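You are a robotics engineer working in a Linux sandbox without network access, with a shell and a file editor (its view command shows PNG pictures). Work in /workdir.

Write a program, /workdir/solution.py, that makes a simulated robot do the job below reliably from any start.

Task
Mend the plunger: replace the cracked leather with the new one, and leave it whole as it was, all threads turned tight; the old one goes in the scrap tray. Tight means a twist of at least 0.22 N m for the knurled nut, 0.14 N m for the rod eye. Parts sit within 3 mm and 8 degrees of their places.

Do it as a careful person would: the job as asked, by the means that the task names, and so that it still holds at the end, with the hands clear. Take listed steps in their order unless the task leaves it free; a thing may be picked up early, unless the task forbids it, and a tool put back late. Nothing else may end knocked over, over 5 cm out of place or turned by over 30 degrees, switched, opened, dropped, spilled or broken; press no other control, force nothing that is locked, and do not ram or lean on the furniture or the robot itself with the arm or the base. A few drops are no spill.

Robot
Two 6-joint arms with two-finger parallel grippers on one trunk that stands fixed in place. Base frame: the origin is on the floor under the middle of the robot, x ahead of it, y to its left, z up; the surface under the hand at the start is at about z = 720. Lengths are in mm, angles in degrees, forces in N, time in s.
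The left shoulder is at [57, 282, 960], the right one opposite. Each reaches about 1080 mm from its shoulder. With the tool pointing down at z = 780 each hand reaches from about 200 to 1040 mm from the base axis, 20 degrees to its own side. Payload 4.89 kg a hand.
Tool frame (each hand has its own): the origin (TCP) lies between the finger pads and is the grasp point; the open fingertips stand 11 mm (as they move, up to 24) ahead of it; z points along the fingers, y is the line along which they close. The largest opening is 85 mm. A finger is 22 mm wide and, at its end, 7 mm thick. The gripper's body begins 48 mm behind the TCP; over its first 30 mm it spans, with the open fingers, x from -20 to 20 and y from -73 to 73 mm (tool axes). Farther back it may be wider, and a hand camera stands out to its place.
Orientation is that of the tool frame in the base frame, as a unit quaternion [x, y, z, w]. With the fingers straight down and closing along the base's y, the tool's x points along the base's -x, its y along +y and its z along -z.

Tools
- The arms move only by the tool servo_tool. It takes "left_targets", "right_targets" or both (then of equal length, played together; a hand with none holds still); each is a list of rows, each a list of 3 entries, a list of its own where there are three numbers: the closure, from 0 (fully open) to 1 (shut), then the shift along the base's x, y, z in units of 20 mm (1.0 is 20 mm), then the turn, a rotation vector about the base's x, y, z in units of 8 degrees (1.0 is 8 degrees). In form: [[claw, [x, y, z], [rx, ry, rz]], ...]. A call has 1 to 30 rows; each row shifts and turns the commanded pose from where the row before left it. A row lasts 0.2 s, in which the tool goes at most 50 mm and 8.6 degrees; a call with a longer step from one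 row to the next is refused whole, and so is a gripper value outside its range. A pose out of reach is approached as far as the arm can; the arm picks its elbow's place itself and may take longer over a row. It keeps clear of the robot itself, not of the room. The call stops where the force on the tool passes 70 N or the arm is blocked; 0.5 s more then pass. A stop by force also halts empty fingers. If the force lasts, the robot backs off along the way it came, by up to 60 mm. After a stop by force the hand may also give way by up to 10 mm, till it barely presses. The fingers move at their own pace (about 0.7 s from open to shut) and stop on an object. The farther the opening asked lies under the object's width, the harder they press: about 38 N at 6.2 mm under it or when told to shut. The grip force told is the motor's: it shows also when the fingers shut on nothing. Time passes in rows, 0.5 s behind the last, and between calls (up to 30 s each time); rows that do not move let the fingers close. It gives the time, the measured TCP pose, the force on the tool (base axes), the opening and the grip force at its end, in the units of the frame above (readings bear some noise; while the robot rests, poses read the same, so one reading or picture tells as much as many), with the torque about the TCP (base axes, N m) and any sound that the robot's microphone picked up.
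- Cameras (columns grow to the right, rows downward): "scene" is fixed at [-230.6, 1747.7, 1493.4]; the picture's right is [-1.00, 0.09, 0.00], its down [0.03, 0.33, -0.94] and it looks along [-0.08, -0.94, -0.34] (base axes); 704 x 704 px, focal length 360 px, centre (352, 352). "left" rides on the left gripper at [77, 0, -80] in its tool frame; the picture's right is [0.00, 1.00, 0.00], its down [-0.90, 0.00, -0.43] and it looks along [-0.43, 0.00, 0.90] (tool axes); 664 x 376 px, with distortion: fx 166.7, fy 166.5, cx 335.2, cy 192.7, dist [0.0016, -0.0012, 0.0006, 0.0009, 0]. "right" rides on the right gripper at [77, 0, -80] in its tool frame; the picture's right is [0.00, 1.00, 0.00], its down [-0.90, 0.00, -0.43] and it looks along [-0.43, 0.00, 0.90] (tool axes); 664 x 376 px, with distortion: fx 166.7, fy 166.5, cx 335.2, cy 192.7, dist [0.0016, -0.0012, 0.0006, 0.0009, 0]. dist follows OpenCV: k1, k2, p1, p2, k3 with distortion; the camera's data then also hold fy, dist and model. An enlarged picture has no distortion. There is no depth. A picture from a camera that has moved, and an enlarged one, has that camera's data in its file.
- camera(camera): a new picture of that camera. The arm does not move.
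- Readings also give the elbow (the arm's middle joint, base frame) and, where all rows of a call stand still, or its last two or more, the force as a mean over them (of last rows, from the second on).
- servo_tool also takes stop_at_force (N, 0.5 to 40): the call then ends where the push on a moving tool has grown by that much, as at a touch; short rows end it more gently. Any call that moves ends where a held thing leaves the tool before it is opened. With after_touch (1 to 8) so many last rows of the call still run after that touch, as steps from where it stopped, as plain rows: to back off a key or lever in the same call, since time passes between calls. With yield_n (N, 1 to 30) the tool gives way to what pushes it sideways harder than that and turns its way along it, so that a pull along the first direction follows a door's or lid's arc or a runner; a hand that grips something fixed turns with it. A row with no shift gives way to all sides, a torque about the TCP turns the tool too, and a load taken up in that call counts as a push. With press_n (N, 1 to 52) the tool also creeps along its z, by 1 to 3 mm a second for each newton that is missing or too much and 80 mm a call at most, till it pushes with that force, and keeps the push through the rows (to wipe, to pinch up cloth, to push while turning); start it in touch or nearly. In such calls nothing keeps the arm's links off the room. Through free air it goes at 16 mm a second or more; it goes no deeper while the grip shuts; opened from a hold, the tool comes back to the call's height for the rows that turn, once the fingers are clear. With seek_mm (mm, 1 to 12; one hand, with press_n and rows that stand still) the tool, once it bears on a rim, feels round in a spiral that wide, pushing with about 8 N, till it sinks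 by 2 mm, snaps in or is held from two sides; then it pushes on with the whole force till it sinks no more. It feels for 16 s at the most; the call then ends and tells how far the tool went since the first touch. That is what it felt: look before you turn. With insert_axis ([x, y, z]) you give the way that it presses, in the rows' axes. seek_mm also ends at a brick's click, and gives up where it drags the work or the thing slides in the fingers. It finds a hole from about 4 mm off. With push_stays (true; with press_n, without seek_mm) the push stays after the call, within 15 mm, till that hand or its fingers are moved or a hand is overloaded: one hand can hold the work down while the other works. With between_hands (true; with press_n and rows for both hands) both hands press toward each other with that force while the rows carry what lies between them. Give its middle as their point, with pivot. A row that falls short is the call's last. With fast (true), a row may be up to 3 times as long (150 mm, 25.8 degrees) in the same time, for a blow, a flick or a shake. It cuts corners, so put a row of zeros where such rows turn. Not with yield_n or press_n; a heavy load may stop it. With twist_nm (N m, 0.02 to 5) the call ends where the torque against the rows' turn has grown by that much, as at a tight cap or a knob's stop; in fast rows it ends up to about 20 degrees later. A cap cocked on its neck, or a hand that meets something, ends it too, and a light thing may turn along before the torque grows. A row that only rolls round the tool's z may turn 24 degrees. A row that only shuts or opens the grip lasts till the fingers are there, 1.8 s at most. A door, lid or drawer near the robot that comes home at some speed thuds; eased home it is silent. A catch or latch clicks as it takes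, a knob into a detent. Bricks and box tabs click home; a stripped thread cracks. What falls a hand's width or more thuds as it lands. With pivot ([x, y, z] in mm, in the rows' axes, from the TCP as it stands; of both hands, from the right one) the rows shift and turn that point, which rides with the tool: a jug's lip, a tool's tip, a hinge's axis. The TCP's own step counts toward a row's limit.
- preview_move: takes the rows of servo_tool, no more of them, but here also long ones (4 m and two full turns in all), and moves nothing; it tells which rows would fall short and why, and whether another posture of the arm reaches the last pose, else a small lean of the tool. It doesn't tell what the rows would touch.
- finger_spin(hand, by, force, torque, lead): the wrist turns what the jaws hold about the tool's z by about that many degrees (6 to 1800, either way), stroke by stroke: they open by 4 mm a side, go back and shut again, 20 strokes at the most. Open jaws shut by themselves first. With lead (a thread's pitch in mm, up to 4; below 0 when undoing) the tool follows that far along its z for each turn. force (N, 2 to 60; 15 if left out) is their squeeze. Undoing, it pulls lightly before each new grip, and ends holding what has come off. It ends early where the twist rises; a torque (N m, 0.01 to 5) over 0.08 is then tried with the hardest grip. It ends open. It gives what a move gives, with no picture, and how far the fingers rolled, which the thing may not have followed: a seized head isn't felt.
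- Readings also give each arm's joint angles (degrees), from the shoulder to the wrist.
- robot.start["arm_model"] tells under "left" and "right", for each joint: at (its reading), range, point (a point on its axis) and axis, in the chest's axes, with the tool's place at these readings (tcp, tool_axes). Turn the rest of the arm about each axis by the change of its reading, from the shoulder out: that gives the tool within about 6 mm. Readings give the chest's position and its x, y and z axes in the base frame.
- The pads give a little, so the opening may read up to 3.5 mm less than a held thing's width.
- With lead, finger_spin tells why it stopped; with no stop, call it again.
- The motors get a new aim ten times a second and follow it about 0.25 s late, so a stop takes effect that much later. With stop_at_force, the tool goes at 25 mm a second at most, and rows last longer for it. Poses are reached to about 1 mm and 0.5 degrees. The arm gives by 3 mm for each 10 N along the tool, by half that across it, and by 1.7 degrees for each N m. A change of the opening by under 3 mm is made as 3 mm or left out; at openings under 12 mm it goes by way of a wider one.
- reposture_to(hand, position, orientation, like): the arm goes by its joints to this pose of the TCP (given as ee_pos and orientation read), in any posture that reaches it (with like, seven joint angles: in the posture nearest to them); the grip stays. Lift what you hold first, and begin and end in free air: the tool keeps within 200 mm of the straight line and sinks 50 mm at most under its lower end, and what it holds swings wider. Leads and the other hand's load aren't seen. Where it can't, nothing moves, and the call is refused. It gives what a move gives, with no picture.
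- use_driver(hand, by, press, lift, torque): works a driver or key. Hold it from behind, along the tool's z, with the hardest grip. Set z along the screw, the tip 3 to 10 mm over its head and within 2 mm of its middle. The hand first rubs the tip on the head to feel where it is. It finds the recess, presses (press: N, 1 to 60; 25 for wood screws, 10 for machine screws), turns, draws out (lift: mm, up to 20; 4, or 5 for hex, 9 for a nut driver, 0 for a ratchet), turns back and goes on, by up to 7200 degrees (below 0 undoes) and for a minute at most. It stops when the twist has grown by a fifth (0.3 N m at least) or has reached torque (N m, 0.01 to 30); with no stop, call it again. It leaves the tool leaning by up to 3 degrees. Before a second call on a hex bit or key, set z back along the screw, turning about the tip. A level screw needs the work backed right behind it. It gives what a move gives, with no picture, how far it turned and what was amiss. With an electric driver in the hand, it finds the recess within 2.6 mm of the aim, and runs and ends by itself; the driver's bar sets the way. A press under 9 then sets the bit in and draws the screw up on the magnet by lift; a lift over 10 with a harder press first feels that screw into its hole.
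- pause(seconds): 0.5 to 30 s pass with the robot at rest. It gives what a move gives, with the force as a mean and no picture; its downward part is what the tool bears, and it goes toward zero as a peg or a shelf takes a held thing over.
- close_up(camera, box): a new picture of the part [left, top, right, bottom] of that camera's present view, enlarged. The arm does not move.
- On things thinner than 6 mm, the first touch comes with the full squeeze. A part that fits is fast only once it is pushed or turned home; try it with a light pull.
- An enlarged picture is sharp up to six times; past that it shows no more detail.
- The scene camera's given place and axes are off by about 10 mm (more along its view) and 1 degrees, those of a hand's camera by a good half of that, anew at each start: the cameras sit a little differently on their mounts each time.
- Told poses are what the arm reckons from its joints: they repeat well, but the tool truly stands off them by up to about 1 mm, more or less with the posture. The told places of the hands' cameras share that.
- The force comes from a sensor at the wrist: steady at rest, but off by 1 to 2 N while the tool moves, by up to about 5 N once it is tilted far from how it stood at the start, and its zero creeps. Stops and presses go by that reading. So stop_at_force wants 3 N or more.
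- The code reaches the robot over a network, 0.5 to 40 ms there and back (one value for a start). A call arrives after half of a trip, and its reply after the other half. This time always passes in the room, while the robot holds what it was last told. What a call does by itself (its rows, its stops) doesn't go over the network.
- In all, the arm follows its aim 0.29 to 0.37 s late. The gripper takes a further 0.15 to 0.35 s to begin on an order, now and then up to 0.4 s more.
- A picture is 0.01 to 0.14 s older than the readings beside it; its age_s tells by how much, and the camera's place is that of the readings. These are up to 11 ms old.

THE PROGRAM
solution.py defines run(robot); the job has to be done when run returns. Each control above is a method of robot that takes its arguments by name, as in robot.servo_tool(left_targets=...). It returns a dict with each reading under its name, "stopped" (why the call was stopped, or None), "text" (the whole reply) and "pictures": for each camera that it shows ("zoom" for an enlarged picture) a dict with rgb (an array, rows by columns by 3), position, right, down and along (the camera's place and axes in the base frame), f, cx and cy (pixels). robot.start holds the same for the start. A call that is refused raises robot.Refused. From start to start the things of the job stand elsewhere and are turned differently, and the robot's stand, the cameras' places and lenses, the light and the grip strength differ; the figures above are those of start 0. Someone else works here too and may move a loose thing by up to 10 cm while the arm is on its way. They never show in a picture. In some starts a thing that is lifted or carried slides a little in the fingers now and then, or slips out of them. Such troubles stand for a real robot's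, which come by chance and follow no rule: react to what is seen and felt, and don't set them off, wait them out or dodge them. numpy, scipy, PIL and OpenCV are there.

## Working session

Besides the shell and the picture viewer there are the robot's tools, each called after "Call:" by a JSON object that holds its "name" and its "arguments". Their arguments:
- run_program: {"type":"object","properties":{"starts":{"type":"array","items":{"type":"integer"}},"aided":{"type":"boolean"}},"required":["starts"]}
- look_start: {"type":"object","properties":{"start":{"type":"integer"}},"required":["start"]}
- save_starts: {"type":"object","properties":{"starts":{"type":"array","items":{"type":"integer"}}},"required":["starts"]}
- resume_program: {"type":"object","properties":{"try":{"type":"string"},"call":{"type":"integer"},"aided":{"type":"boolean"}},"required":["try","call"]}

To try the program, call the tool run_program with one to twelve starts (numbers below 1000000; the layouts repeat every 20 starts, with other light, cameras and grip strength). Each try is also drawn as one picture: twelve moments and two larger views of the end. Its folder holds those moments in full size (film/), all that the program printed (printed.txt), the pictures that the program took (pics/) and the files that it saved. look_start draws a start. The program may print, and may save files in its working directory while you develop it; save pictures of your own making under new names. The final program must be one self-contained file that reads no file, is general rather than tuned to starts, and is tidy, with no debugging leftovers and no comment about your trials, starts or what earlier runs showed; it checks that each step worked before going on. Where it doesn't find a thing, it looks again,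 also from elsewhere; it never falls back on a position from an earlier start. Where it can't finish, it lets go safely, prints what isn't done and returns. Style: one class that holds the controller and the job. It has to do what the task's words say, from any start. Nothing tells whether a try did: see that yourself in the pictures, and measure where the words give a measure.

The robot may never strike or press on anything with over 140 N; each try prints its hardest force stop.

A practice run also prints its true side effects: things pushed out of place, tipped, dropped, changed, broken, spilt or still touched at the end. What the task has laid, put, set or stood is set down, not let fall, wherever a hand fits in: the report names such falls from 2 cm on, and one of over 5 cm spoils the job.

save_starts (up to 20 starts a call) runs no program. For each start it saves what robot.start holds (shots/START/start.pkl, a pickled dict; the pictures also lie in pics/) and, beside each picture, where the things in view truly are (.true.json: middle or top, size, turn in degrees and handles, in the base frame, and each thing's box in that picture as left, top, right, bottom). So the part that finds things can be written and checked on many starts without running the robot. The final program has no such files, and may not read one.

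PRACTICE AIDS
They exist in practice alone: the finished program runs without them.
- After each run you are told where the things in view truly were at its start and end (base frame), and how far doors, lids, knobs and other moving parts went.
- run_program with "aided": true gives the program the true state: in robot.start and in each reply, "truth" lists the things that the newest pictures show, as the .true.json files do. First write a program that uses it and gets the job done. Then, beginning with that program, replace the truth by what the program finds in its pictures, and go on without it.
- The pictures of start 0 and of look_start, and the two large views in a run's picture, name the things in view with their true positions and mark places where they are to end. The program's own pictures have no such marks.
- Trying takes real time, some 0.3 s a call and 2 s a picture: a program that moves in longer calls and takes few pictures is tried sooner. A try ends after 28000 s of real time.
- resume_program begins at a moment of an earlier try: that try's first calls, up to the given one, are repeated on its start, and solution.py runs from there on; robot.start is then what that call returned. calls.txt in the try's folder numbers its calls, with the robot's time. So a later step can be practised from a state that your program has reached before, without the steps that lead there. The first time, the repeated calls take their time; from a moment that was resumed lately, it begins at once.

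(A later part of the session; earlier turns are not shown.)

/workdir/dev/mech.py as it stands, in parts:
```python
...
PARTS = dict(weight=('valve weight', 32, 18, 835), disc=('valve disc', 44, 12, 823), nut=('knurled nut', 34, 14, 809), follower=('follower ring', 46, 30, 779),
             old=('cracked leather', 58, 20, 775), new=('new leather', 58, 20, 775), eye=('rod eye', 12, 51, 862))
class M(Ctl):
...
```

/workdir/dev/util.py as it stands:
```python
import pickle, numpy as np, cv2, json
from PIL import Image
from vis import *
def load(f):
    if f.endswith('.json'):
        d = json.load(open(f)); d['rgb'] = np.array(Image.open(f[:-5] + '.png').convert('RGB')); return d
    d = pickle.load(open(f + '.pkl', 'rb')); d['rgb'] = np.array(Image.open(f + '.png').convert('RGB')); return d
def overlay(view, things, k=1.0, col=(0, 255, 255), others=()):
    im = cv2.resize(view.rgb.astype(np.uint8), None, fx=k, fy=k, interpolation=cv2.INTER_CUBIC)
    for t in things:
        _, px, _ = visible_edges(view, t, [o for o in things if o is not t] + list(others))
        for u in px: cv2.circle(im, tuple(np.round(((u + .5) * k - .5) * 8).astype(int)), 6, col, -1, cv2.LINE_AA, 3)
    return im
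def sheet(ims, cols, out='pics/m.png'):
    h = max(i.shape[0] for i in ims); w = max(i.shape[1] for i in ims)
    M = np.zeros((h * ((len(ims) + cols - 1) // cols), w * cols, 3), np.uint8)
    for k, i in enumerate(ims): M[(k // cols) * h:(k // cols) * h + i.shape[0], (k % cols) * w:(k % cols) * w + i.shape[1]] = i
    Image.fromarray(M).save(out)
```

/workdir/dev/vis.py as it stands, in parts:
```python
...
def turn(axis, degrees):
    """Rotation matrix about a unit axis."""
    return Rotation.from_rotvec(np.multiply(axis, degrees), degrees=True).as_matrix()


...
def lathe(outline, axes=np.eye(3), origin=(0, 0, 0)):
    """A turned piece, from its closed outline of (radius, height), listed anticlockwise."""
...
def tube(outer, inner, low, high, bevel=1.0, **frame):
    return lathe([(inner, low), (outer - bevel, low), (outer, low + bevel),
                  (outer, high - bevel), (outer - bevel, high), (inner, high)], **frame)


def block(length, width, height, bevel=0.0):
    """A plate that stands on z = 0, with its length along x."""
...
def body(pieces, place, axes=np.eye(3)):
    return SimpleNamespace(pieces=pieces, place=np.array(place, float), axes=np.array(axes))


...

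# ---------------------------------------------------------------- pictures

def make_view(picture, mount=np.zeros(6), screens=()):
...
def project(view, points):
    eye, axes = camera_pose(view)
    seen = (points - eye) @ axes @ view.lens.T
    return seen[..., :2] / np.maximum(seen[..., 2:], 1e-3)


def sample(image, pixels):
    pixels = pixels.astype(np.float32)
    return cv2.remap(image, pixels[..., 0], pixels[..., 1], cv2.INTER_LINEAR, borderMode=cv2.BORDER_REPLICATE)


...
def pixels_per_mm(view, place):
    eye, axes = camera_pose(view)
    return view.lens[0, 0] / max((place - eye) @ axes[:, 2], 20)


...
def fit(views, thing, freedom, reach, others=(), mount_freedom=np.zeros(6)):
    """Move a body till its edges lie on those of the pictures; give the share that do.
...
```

View /workdir/pics/m.png

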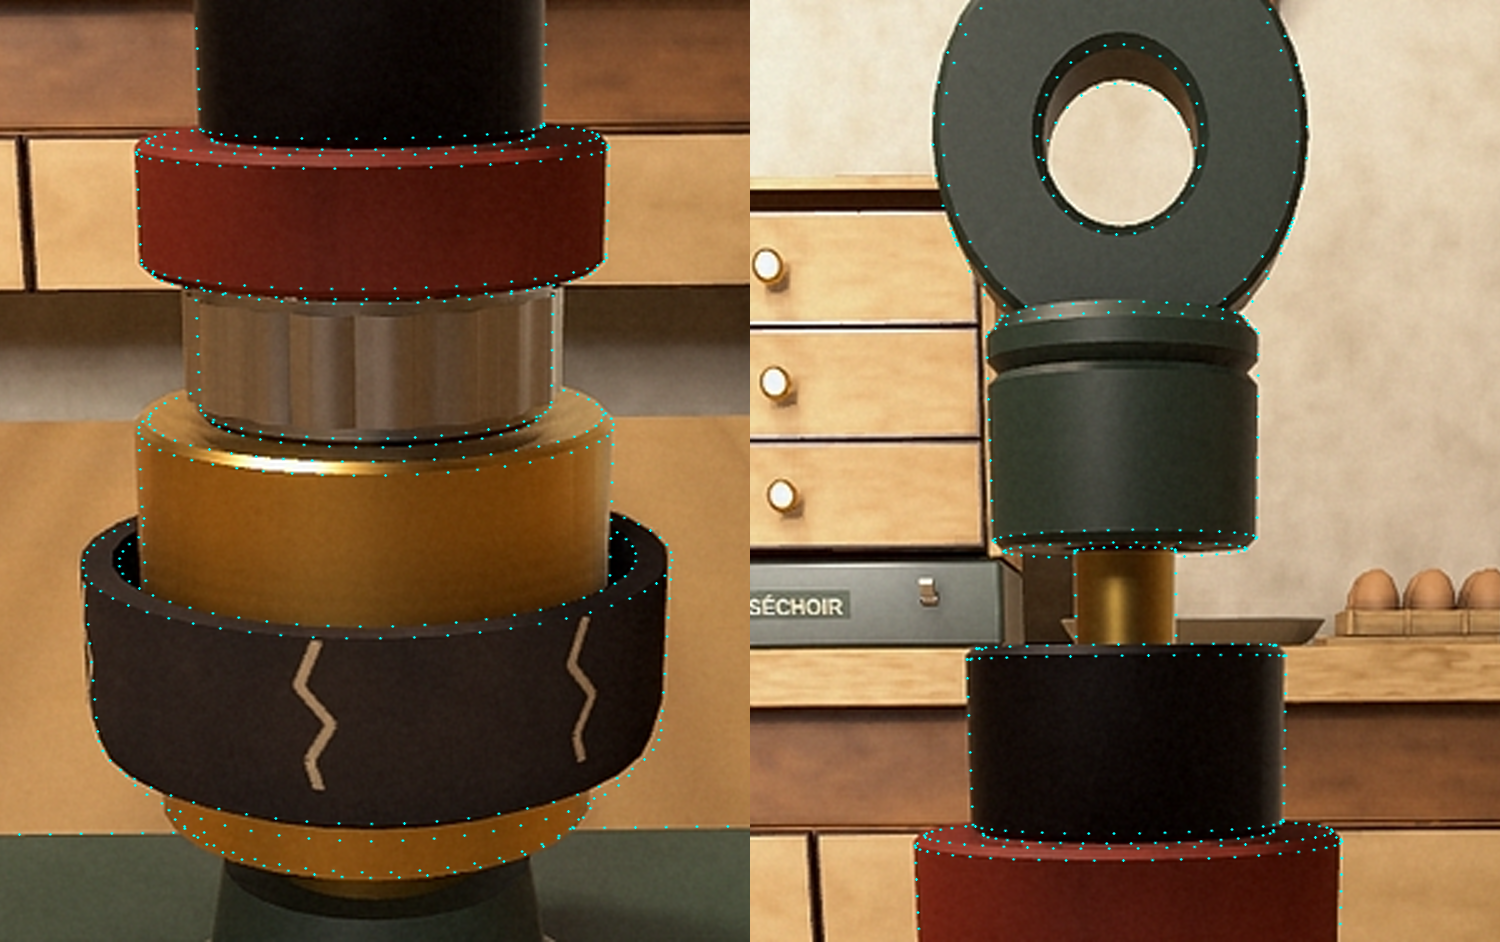

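```bash
cd /workdir; cat > dev/shapes.py <<'EOF'
from vis import *
RING = dict(axes=turn([0, 1, 0], 90), origin=np.array([0, 0, 34.0]))
def cup(z=0): return lathe([(7, z), (26, z), (28.4, z+4), (29, z+20), (26, z+20), (25, z+4), (7, z+4)])
def eye(z=0): return [tube(13, 5, z, z+20), tube(17, 7.5, -6, 6, axes=RING['axes'], origin=RING['origin'] + [0, 0, z])]
STAND = [block(110, 130, 24, 3), lathe([(0, 24), (17, 24), (15, 46), (0, 46)]), lathe([(0, 49), (21.5, 49), (21.5, 55), (6, 55), (6, 89), (6, 101), (5, 102), (5, 151.5), (2.5, 154), (0, 154)])]
def fol(z=0): return tube(23, 7, z, z+30)
def nut(z=0): return lathe([(7,z),(16,z),(17.7,z+1),(17.7,z+13),(16,z+14),(7,z+14)])
def disc(z=0): return tube(22, 6, z, z+12)
def weight(z=0): return tube(16, 6, z, z+18)
WHOLE = STAND + [cup(55), fol(59), nut(89), disc(103), weight(115)] + eye(142)
EOF
cat > dev/t3.py <<'EOF'
from util import *; from shapes import *; import time
def crop(v, things, X, half, n=500):
    u = project(v, np.array(X, float)); k = n / (2*half*pixels_per_mm(v, np.array(X,float)))
    im = overlay(v, things, k); im = cv2.copyMakeBorder(im, n, n, n, n, 0)
    x, y = np.round(u*k + n).astype(int)
    return im[y-n//2:y+n//2, x-n//2:x+n//2]
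m = np.array([2.3,-4.4,-3.6,*np.radians([-.66,-.31,.73])])
out=[]
F = np.diag([2,2,2,.01,.01,0])
def one(f, pieces, X, half, m, F=F, reach=6):
    v = make_view(load(f), m); b = body(pieces, X); sc = fit([v], b, F, reach); print(f, round(sc,2), np.round(b.place - X, 2), np.round(b.axes[:,2],3)); return v, b
v,b = one('runs/005_start0/d5', STAND+[cup(55), fol(59), nut(89)], [650,-20,720], 0, m); out.append(crop(v,[b],[650,-20,820],28))
v,b = one('runs/005_start0/d4', [disc()], [649.3,-20,898], 0, m); out.append(crop(v,[b],b.place+[0,0,6],28))
v,b = one('runs/005_start0/d1', STAND+[disc(103),weight(115)], [650,-20,720], 0, m); out.append(crop(v,[b],[650,-20,856],25))
v,b = one('runs/002_start0/a_nl_zoom', [cup()], [678,-242,730], 0, m); out.append(crop(v,[b],b.place+[0,0,10],36))
m1 = np.zeros(6)
V = [make_view(load('runs/007_start1/'+f), m1) for f in ('f1','f6')]
b = body(STAND, [700,-70,720])
for reach in (15,3): sc = fit(V, b, np.diag([.05,.05,.05,0,0,.01]), reach, mount_freedom=[6,6,6,.012,.012,.012])
print(sc, m1)
out.append(crop(V[1],[b],[700,-70,815],68))
v,b = one('runs/007_start1/f2', [fol()], [699.5,-70.5,889], 0, m1); out.append(crop(v,[b],b.place+[0,0,30],28))
sheet(out,3)
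EOF
python3 dev/t3.py
```

```text
runs/005_start0/d5 0.65 [-0.52 -0.05 -2.  ] [-0.001  0.003  1.   ]
runs/005_start0/d4 0.85 [-1.08  0.47  0.01] [-0.004 -0.     1.   ]
runs/005_start0/d1 0.67 [-1.29 -0.22 -0.63] [0.001 0.004 1.   ]
runs/002_start0/a_nl_zoom 0.79 [-0.6  -0.1  -0.28] [0.    0.001 1.   ]
0.618785421668959 [ 3.74125162e+00  2.75924633e+00 -2.55281590e+00 -1.78607806e-03
 -5.37415086e-03  6.44835293e-04]
runs/007_start1/f2 0.8 [ 0.21 -0.38  2.21] [ 0.001 -0.001  1.   ]
```

View /workdir/pics/m.png

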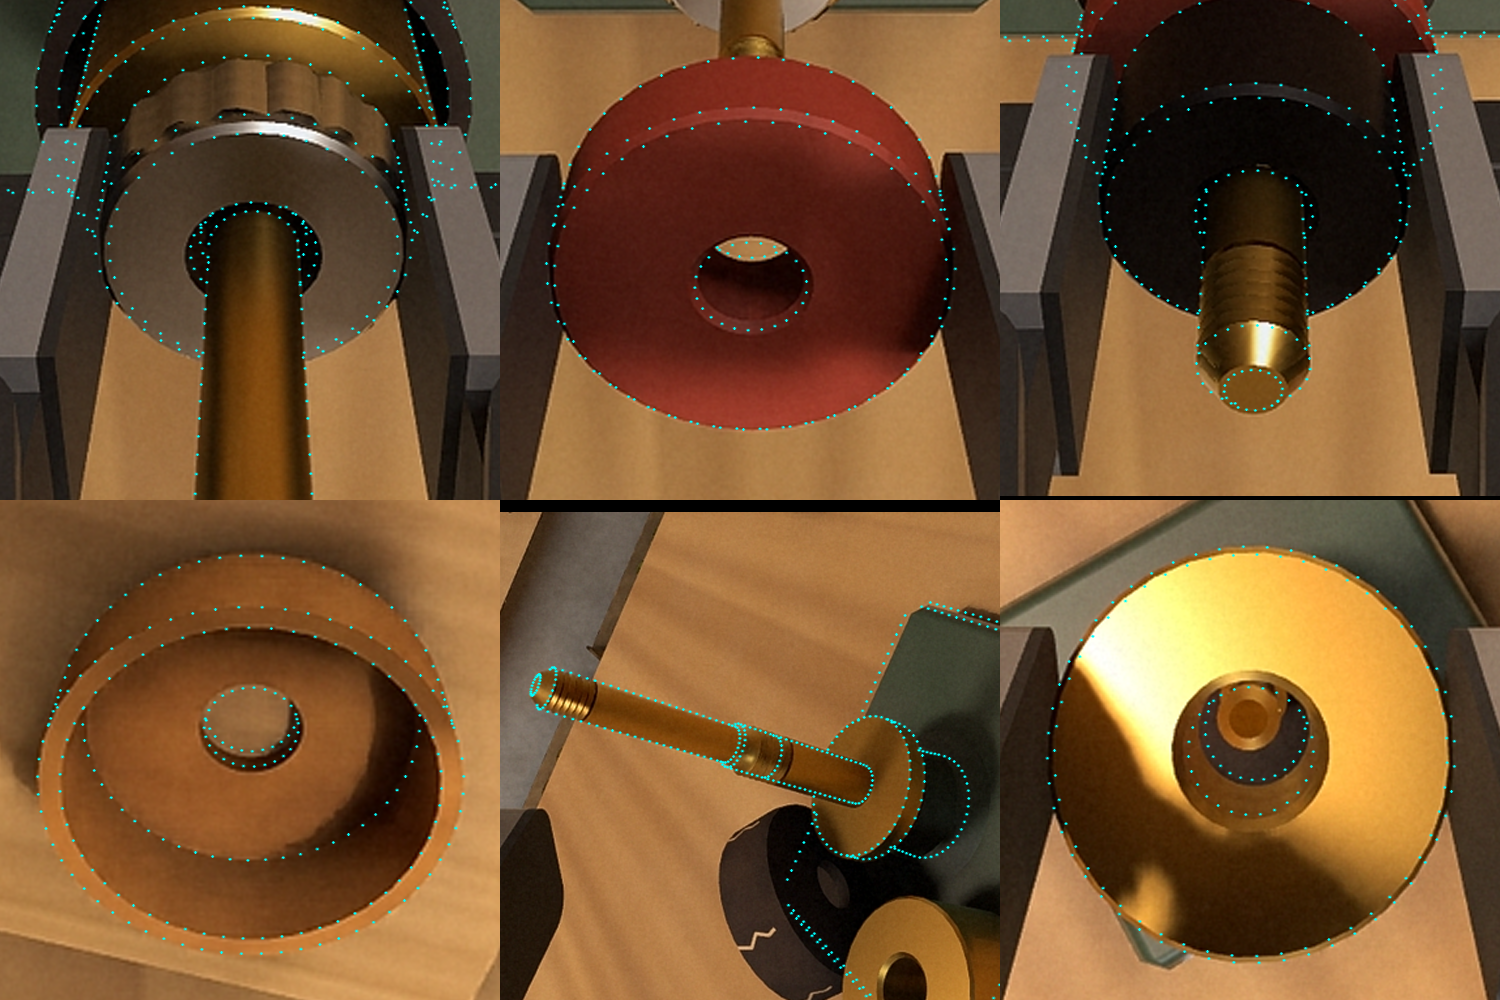

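```bash
cd /workdir; cat > dev/t4.py <<'EOF'
from util import *
np.set_printoptions(precision=2, suppress=True, linewidth=200)
def tone(rgb):
    l = np.log(rgb + 12.); return np.stack([l.mean(-1), l[...,0]-l[...,1], l[...,1]-l[...,2]], -1)
res = {}
for s in range(20):
    d = pickle.load(open(f'shots/{s}/start.pkl','rb'))
    for c in ('left','right'):
        T = {t['name']: t for t in json.load(open(f'shots/{s}/pics/000_{c}.true.json'))['things']}
        v = make_view(d['pictures'][c]); I = tone(v.rgb)
        g = np.stack(np.meshgrid(np.arange(350,620,8.), np.arange(-200,200,8.), [720.]), -1).reshape(-1,1,3)
        W = sample(I, project(v, g)).reshape(-1,3); w = np.median(W, 0)
        res.setdefault('wood', []).append(w); res.setdefault('woodsd', []).append(np.percentile(np.abs(W-w),95,axis=0))
        def at(name, X, r):
            g = np.array(X,float) + np.stack(np.meshgrid(np.linspace(-r,r,7), np.linspace(-r,r,7), [0.]), -1).reshape(-1,1,3)
            u = project(v, g)
            if u[...,1].max() < 215 and 0 < u[...,0].min() and u[...,0].max() < 664: res.setdefault(name, []).append(np.median(sample(I, u).reshape(-1,3), 0) - w)
        if 'new leather' in T: at('new', T['new leather']['centre'], 16)
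        if 'scrap tin' in T: at('tray', T['scrap tin']['top'], 35)
        if 'cracked leather' in T: at('stand', np.array(T['cracked leather']['centre']) + [-38,0,-41], 8)
for k, a in res.items():
    a = np.array(a); print(k, len(a), 'mean', a.mean(0), 'sd', a.std(0), 'min', a.min(0), 'max', a.max(0))
def patch(f, name, box, wb):
    I = tone(load(f)['rgb'].astype(np.float32)); P = I[box[1]:box[3], box[0]:box[2]].reshape(-1,3); w = np.median(I[wb[1]:wb[3], wb[0]:wb[2]].reshape(-1,3),0)
    print(name, np.median(P,0)-w, 'p10', np.percentile(P,10,axis=0)-w, 'p90', np.percentile(P,90,axis=0)-w)
W=(10,100,150,250)
patch('runs/005_start0/d4','disc',(260,220,400,320),W); patch('runs/005_start0/d2','weight',(285,170,380,270),W)
patch('runs/005_start0/d5','nut',(280,120,390,250),W); patch('runs/006_start0/e3','nut',(305,95,355,135),W)
patch('runs/007_start1/f2','fol',(250,100,400,250),(500,0,600,80)); patch('runs/007_start1/f6','fol',(430,310,560,370),(200,0,400,80)); patch('runs/007_start1/f5','old',(200,100,450,300),(0,0,100,150))
patch('runs/008_start2/right_c0','eye',(305,220,390,275),W); patch('runs/008_start2/right_c0','base',(240,65,450,110),W); patch('runs/008_start2/right_c3','paper',(120,280,200,360),(500,100,600,300))
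patch('runs/002_start0/a_nl_zoom','new',(270,130,400,250),(0,0,100,150)); patch('runs/002_start0/a_nl_zoom','board',(210,40,400,100),(0,0,100,150))
EOF
python3 dev/t4.py
```

```text
wood 40 mean [4.86 0.31 0.45] sd [0.14 0.03 0.04] min [4.59 0.26 0.36] max [5.2  0.37 0.51]
woodsd 40 mean [0.43 0.06 0.08] sd [0.17 0.04 0.05] min [0.18 0.03 0.03] max [0.8  0.27 0.32]
new 31 mean [-0.35  0.17  0.23] sd [0.08 0.01 0.03] min [-0.47  0.14  0.16] max [-0.12  0.21  0.3 ]
tray 26 mean [ 0.39 -0.22 -0.33] sd [0.28 0.05 0.05] min [-0.   -0.35 -0.45] max [ 0.86 -0.15 -0.26]
stand 40 mean [-0.43 -0.31 -0.24] sd [0.2  0.06 0.02] min [-0.72 -0.39 -0.3 ] max [-0.03 -0.22 -0.2 ]
disc [-1.02  0.58 -0.19] p10 [-1.19  0.51 -0.26] p90 [-0.59  0.63 -0.13]
weight [-1.8  -0.06 -0.32] p10 [-2.01 -0.15 -0.43] p90 [-1.36  0.04 -0.17]
nut [-0.74 -0.04 -0.16] p10 [-1.6  -0.1  -0.26] p90 [-0.39  0.14  0.4 ]
nut [-0.76  0.04 -0.07] p10 [-1.82 -0.15 -0.35] p90 [-0.01  0.15  0.33]
fol [-0.21  0.02  0.38] p10 [-1.28 -0.32 -0.21] p90 [0.51 0.21 0.69]
fol [-0.67  0.05  0.36] p10 [-1.42 -0.08  0.16] p90 [-0.06  0.2   0.78]
old [-1.11 -0.08 -0.25] p10 [-2.25 -0.19 -0.36] p90 [-0.98 -0.01 -0.16]
eye [-0.52 -0.34 -0.24] p10 [-0.94 -0.4  -0.29] p90 [-0.24 -0.27 -0.18]
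base [-0.21 -0.29 -0.28] p10 [-0.36 -0.32 -0.3 ] p90 [-0.09 -0.26 -0.26]
paper [ 0.51 -0.24 -0.37] p10 [ 0.48 -0.25 -0.38] p90 [ 0.52 -0.23 -0.35]
new [0.23 0.13 0.17] p10 [-0.59  0.06 -0.  ] p90 [0.45 0.25 0.26]
board [ 0.7  -0.04 -0.02] p10 [ 0.46 -0.06 -0.05] p90 [ 0.84 -0.01  0.01]
```

```bash
cd /workdir && ls -la . dev runs && cat dev/base.py dev/mech.py
```

```text
.:
total 36
drwxr-xr-x  7 agent agent 4096 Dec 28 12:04 .
drwxr-xr-x 22 root  root  4096 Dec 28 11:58 ..
drwxr-xr-x  2 agent agent 4096 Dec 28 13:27 dev
drwxr-xr-x  2 agent agent 4096 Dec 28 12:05 pics
drwxr-xr-x 14 agent agent 4096 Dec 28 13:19 runs
drwxr-xr-x 22 agent agent 4096 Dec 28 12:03 shots
-rw-r--r--  1 agent agent 6614 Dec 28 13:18 solution.py
drwxr-xr-x  3 agent agent 4096 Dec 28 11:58 start0

dev:
total 64
drwxr-xr-x 2 agent agent  4096 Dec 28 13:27 .
drwxr-xr-x 7 agent agent  4096 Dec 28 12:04 ..
-rw-r--r-- 1 agent agent  4877 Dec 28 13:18 base.py
-rw-r--r-- 1 agent agent  4710 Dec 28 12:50 mech.py
-rw-r--r-- 1 agent agent   724 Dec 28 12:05 mont.py
-rw-r--r-- 1 agent agent   799 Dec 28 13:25 shapes.py
-rw-r--r-- 1 agent agent   701 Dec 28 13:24 t1.py
-rw-r--r-- 1 agent agent   567 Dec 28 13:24 t2.py
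-rw-r--r-- 1 agent agent  1546 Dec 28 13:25 t3.py
-rw-r--r-- 1 agent agent  2579 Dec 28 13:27 t4.py
-rw-r--r-- 1 agent agent  1095 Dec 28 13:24 util.py
-rw-r--r-- 1 agent agent 10742 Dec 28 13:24 vis.py

runs:
total 56
drwxr-xr-x 14 agent agent 4096 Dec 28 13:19 .
drwxr-xr-x  7 agent agent 4096 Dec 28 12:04 ..
drwxr-xr-x  4 agent agent 4096 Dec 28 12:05 002_start0
drwxr-xr-x  4 agent agent 4096 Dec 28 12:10 003_start0
drwxr-xr-x  4 agent agent 4096 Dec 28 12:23 004_start0
drwxr-xr-x  4 agent agent 4096 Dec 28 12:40 005_start0
drwxr-xr-x  4 agent agent 4096 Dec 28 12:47 006_start0
drwxr-xr-x  4 agent agent 4096 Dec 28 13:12 007_start1
drwxr-xr-x  4 agent agent 4096 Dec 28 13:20 008_start10
drwxr-xr-x  4 agent agent 4096 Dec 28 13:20 008_start14
drwxr-xr-x  4 agent agent 4096 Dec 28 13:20 008_start18
drwxr-xr-x  4 agent agent 4096 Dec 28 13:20 008_start2
drwxr-xr-x  4 agent agent 4096 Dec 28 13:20 008_start3
drwxr-xr-x  4 agent agent 4096 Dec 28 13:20 008_start7
import numpy as np, cv2, pickle
from scipy.spatial.transform import Rotation as Rot
from PIL import Image

DOWN = Rot.from_quat([0, 1, 0, 0])
def rz(a): return Rot.from_euler('z', a, degrees=True)
def ry(a): return Rot.from_euler('y', a, degrees=True)
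def rx(a): return Rot.from_euler('x', a, degrees=True)

class Ctl:
    def __init__(s, robot):
        s.r = robot; s.last = robot.start; s.n = 0
        s.claw = {h: (1. if s.last[h+'_finger_force'] > 5 else float(np.clip(1 - s.last[h+'_opening']/85.,0,1))) for h in ('left','right')}
        s.cp = {}; s.cr = {}
        for h in ('left', 'right'): s.sync(h)
    def sync(s, h): s.cp[h] = s.pos(h); s.cr[h] = s.rot(h)
    def pos(s, h): return np.array(s.last[h + '_ee_pos'], float)
    def rot(s, h): return Rot.from_quat(s.last[h + '_orientation'])
    def F(s, h): return np.array(s.last[h + '_ft_force'], float)
    def show(s, h, tag=''):
        l = s.last
        print(tag, 't', l['t'], l[h+'_ee_pos'], np.round((s.rot(h)*DOWN.inv()).as_rotvec(degrees=True),1), 'e', np.round(s.pos(h)-s.cp[h],1), np.round((s.rot(h)*s.cr[h].inv()).as_rotvec(degrees=True),1), 'F', l[h+'_ft_force'], 'M', l[h+'_moment'], 'op', l[h+'_opening'], l[h+'_finger_force'], 'J6', l[h+'_joint angles'][-1], l['stopped'] or '')
        s.extra()
    def extra(s):
        for ln in s.last['text'].split('\n'):
            if not ln.startswith(('t:', 'left_', 'right_', 'chest')) and 'joints allow' not in ln: print('   >>', ln)
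    def servo(s, h, rows, **kw):
        s.last = s.r.servo_tool(**{h + '_targets': rows}, **kw)
        for r in rows:
            s.cp[h] = s.cp[h] + 20*np.array(r[1]); s.cr[h] = Rot.from_rotvec(8*np.array(r[2], float), degrees=True) * s.cr[h]
        if s.last['stopped'] or 'press_n' in kw or 'yield_n' in kw: s.sync(h)
        return s.last
    def move(s, h, p=None, R=None, claw=None, step=40., astep=8., hold=0, **kw):
        if claw is not None: s.claw[h] = claw
        d = np.zeros(3) if p is None else np.array(p, float) - s.cp[h]
        w = np.zeros(3) if R is None else (R * s.cr[h].inv()).as_rotvec(degrees=True)
        n = max(1, int(np.ceil(max(np.linalg.norm(d) / step, np.linalg.norm(w) / astep))))
        rows = [[s.claw[h], (d / n / 20).tolist(), (w / n / 8).tolist()]] * n + [[s.claw[h], [0,0,0],[0,0,0]]]*hold
        for i in range(0, len(rows), 30):
            s.servo(h, rows[i:i+30], **kw)
            if s.last['stopped']: break
        return s.last
    def up(s, h, dz, **kw): return s.move(h, s.cp[h] + [0,0,dz], **kw)
    def grip(s, h, opening):
        s.claw[h] = float(np.clip(1 - opening / 85., 0, 1))
        return s.servo(h, [[s.claw[h], [0,0,0],[0,0,0]]])
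    def cam(s, c, name=None):
        r = s.r.camera(camera=c); p = r['pictures'][c]; s.picr = r
        if name: s.save(p, name)
        return p
    def zoom(s, c, box, name=None):
        r = s.r.close_up(camera=c, box=[int(b) for b in box]); p = r['pictures']['zoom']; s.picr = r
        if name: s.save(p, name)
        return p
    def save(s, p, name):
        Image.fromarray(p['rgb']).save(name + '.png'); pickle.dump(dict({k:v for k,v in p.items() if k!='rgb'}, last={k:v for k,v in s.last.items() if k!='pictures'}, reply={k:v for k,v in s.picr.items() if k!='pictures'}), open(name + '.pkl', 'wb'))
    def campose(s, h):
        R = s.rot(h)
        return dict(position=s.pos(h)+R.apply([77,0,-80]), right=R.apply([0,1,0]), down=R.apply([-.9035,0,-.4286]), along=R.apply([-.4286,0,.9035]), f=166.7, cx=335.2, cy=192.7)
    def proj(s, p, X):
        d = np.array(X, float) - p['position']
        z = d @ p['along']
        return np.array([p['cx'] + p['f'] * (d @ p['right']) / z, p['cy'] + p.get('fy', p['f']) * (d @ p['down']) / z])
    def zoom_at(s, c, X, half, name=None, p=None):
        p = p or (s.campose(c) if c != 'scene' else s.cam(c))
        u = s.proj(p, X); k = p['f'] * half / ((np.array(X) - p['position']) @ p['along'])
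        H, W = (376, 664) if c != 'scene' else (704, 704)
        return s.zoom(c, [max(0,u[0]-k), max(0,u[1]-k), min(W,u[0]+k), min(H,u[1]+k)], name)
    def truth(s, names=None, c=None):
        if c: s.last_t = s.r.camera(camera=c)['truth']
        else: s.last_t = s.last['truth']
        for t in s.last_t:
            if names is None or any(n in t['name'] for n in names): print('      T', t['name'], t.get('centre', t.get('top')), 'yaw', t['yaw'], 'tilt', t.get('tilt'))
    def roll(s, h, deg, dz=0., per=20., hold=0, **kw):
        n = max(1, int(np.ceil(abs(deg) / per)))
        rows = [[s.claw[h], [0, 0, dz / n / 20], [0, 0, deg / n / 8]]] * n + [[s.claw[h], [0,0,0],[0,0,0]]]*hold
        return s.servo(h, rows, **kw)
    def call(s, name, h, **kw):
        s.last = getattr(s.r, name)(hand=h, **kw); s.sync(h)
        s.claw[h] = 1. if s.last[h+'_finger_force'] > 5 else float(np.clip(1 - s.last[h+'_opening']/85.,0,1))
        return s.last

def tip(o): return 24 - 57 * (1 - np.sqrt(1 - (max(o / 2 - 5, 0) / 57) ** 2))
PARTS = dict(weight=('valve weight', 32, 18, 835), disc=('valve disc', 44, 12, 823), nut=('knurled nut', 34, 14, 809), follower=('follower ring', 46, 30, 779),
             old=('cracked leather', 58, 20, 775), new=('new leather', 58, 20, 775), eye=('rod eye', 12, 51, 862))
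class M(Ctl):
    known = {}
    def T(s, k):
        nm = PARTS[k][0] if k in PARTS else k
        for c in (None, 'right', 'left', 'scene'):
            tr = s.last['truth'] if c is None else s.r.camera(camera=c)['truth']
            for t in tr:
                if t['name'] == nm: return t
        print('NOT SEEN', k)
    def inhand(s, h, k, tag=''):
        t = s.T(k)
        if t: print('   in hand', tag, k, np.round(s.rot(h).inv().apply(np.array(t['centre']) - s.pos(h)), 1), 'tilt', t['tilt'], 'at', t['centre'], 'op', s.last[h+'_opening'], s.last['stopped'] or '')
    def gpose(s, k, foot, az, tilt, low):
        # foot: bottom centre; low: height of lowest finger corner above the foot
        R = rz(az) * ry(tilt) * DOWN
        u = -7. if tilt else 0.
        P = np.array(foot, float) + [0, 0, low + (4 * np.sin(np.radians(tilt)))]
        return P - R.apply([u, 0, tip(PARTS[k][1])]), R
    def turn_to(s, h, az):
        cur = (s.cr[h] * DOWN.inv()).as_euler('ZYX', degrees=True)[0]
        if abs(az - cur) > 1: s.roll(h, az - cur)
    def take(s, h, k, foot, az, tilt, low, over):
        p, R = s.gpose(k, foot, az, tilt, low)
        s.move(h, [s.cp[h][0], s.cp[h][1], max(over, s.cp[h][2])], claw=float(np.clip(1 - (PARTS[k][1] + 22) / 85, 0, 1)))
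        s.move(h, [p[0], p[1], s.cp[h][2]], R)
        s.move(h, p + [0, 0, 25])
        s.move(h, p, step=2, stop_at_force=4); s.show(h, 'at ' + k)
        s.grip(h, 0); s.show(h, 'grip'); s.inhand(h, k, 'gripped')
        return p - foot, R
    def park(s, h, k, foot, off):
        p = np.array(foot) + off
        s.move(h, [p[0], p[1], s.cp[h][2]], step=25); s.inhand(h, k, 'over')
        s.move(h, p + [0, 0, 15], step=25); s.inhand(h, k, 'low')
        s.move(h, p - [0, 0, 5], step=1.5, stop_at_force=3); s.show(h, 'parked ' + k)
        s.grip(h, PARTS[k][1] + 22); s.up(h, 70); s.truth([PARTS[k][0]])

def part1(c, S):
    h = 'right'
    spots = dict(eye=(-110, -190), weight=(-200, -130), disc=(-200, -30), nut=(-200, 70), follower=(-120, 140))
    spot = {k: np.array([S[0] + v[0], S[1] + v[1], 720.]) for k, v in spots.items()}
    c.move(h, [S[0], S[1], 980], rz(-90) * DOWN, claw=0.5)
    c.move(h, [S[0], S[1], 909]); c.grip(h, 0)
    for i in range(14):
        c.roll(h, 180, 0.75, per=22)
        if i >= 10:
            c.up(h, 3, hold=3); c.show(h, 'pull %d' % i)
            if c.F(h)[2] > -3: break
            c.up(h, -3)
        c.grip(h, 45); c.roll(h, -180, per=22); c.grip(h, 0)
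    c.up(h, 30, step=8); c.inhand(h, 'eye')
    c.park(h, 'eye', spot['eye'], np.array([0, 0, 47.]))
    for k in ('weight', 'disc'):
        off, R = c.take(h, k, np.array([S[0], S[1], PARTS[k][3]]), 0, 0, 1.5, 930)
        c.move(h, [S[0], S[1], 890 + off[2]], step=8); c.inhand(h, k, 'lifted')
        c.park(h, k, spot[k], off)
    off, R = c.take(h, 'nut', np.array([S[0], S[1], 809]), -120, 0, 1.5, 930)
    for i in range(12):
        if i == 0:
            for j in range(3): c.roll(h, 1.5, hold=2); c.show(h, 'break')
        c.roll(h, 270, 1.5, per=22); c.show(h, 'undo'); c.truth(['nut'])
        c.up(h, 3, hold=3); c.show(h, 'pull %d' % i)
        if c.F(h)[2] > -3: break
        c.up(h, -3)
        c.grip(h, 50); c.roll(h, -270, per=22); c.grip(h, 0)
    c.move(h, [S[0], S[1], 890 + off[2]], step=8); c.inhand(h, 'nut', 'lifted')
    c.park(h, 'nut', spot['nut'], off)
    k = 'follower'
    off, R = c.take(h, k, np.array([S[0], S[1], PARTS[k][3]]), 150, 33, 17.5, 940)
    c.cam(h, 'f0'); c.zoom_at(h, [S[0], S[1], 809], 40, 'f1')
    c.move(h, np.array([S[0], S[1], 890]) + off, step=8); c.inhand(h, k, 'lifted')
    c.zoom_at(h, [S[0], S[1], 920], 40, 'f2')
    c.park(h, k, spot[k], off)
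    k = 'old'
    off, R = c.take(h, k, np.array([S[0], S[1], PARTS[k][3]]), 150, 33, 2, 940)
    c.cam(h, 'f3'); c.zoom('scene', [90, 300, 210, 420], 'f4')
    c.move(h, np.array([S[0], S[1], 890]) + off, step=8); c.inhand(h, k, 'lifted')
    c.zoom_at(h, [S[0], S[1], 900], 45, 'f5')
    c.park(h, k, np.array([S[0] + 20, S[1] + 170, 720.]), off)
    c.move(h, [S[0] - 100, S[1], 930]); c.move(h, [S[0] - 100, S[1], 930], DOWN)
    c.move(h, [S[0] - 90, S[1], 850], ry(-45) * DOWN, claw=0)
    c.zoom_at(h, [S[0], S[1], 820], 65, 'f6')
    c.move(h, [S[0] - 100, S[1], 930], DOWN)

def run(robot):
    c = M(robot)
    S = c.T('disc')['centre']
    part1(c, S)
```

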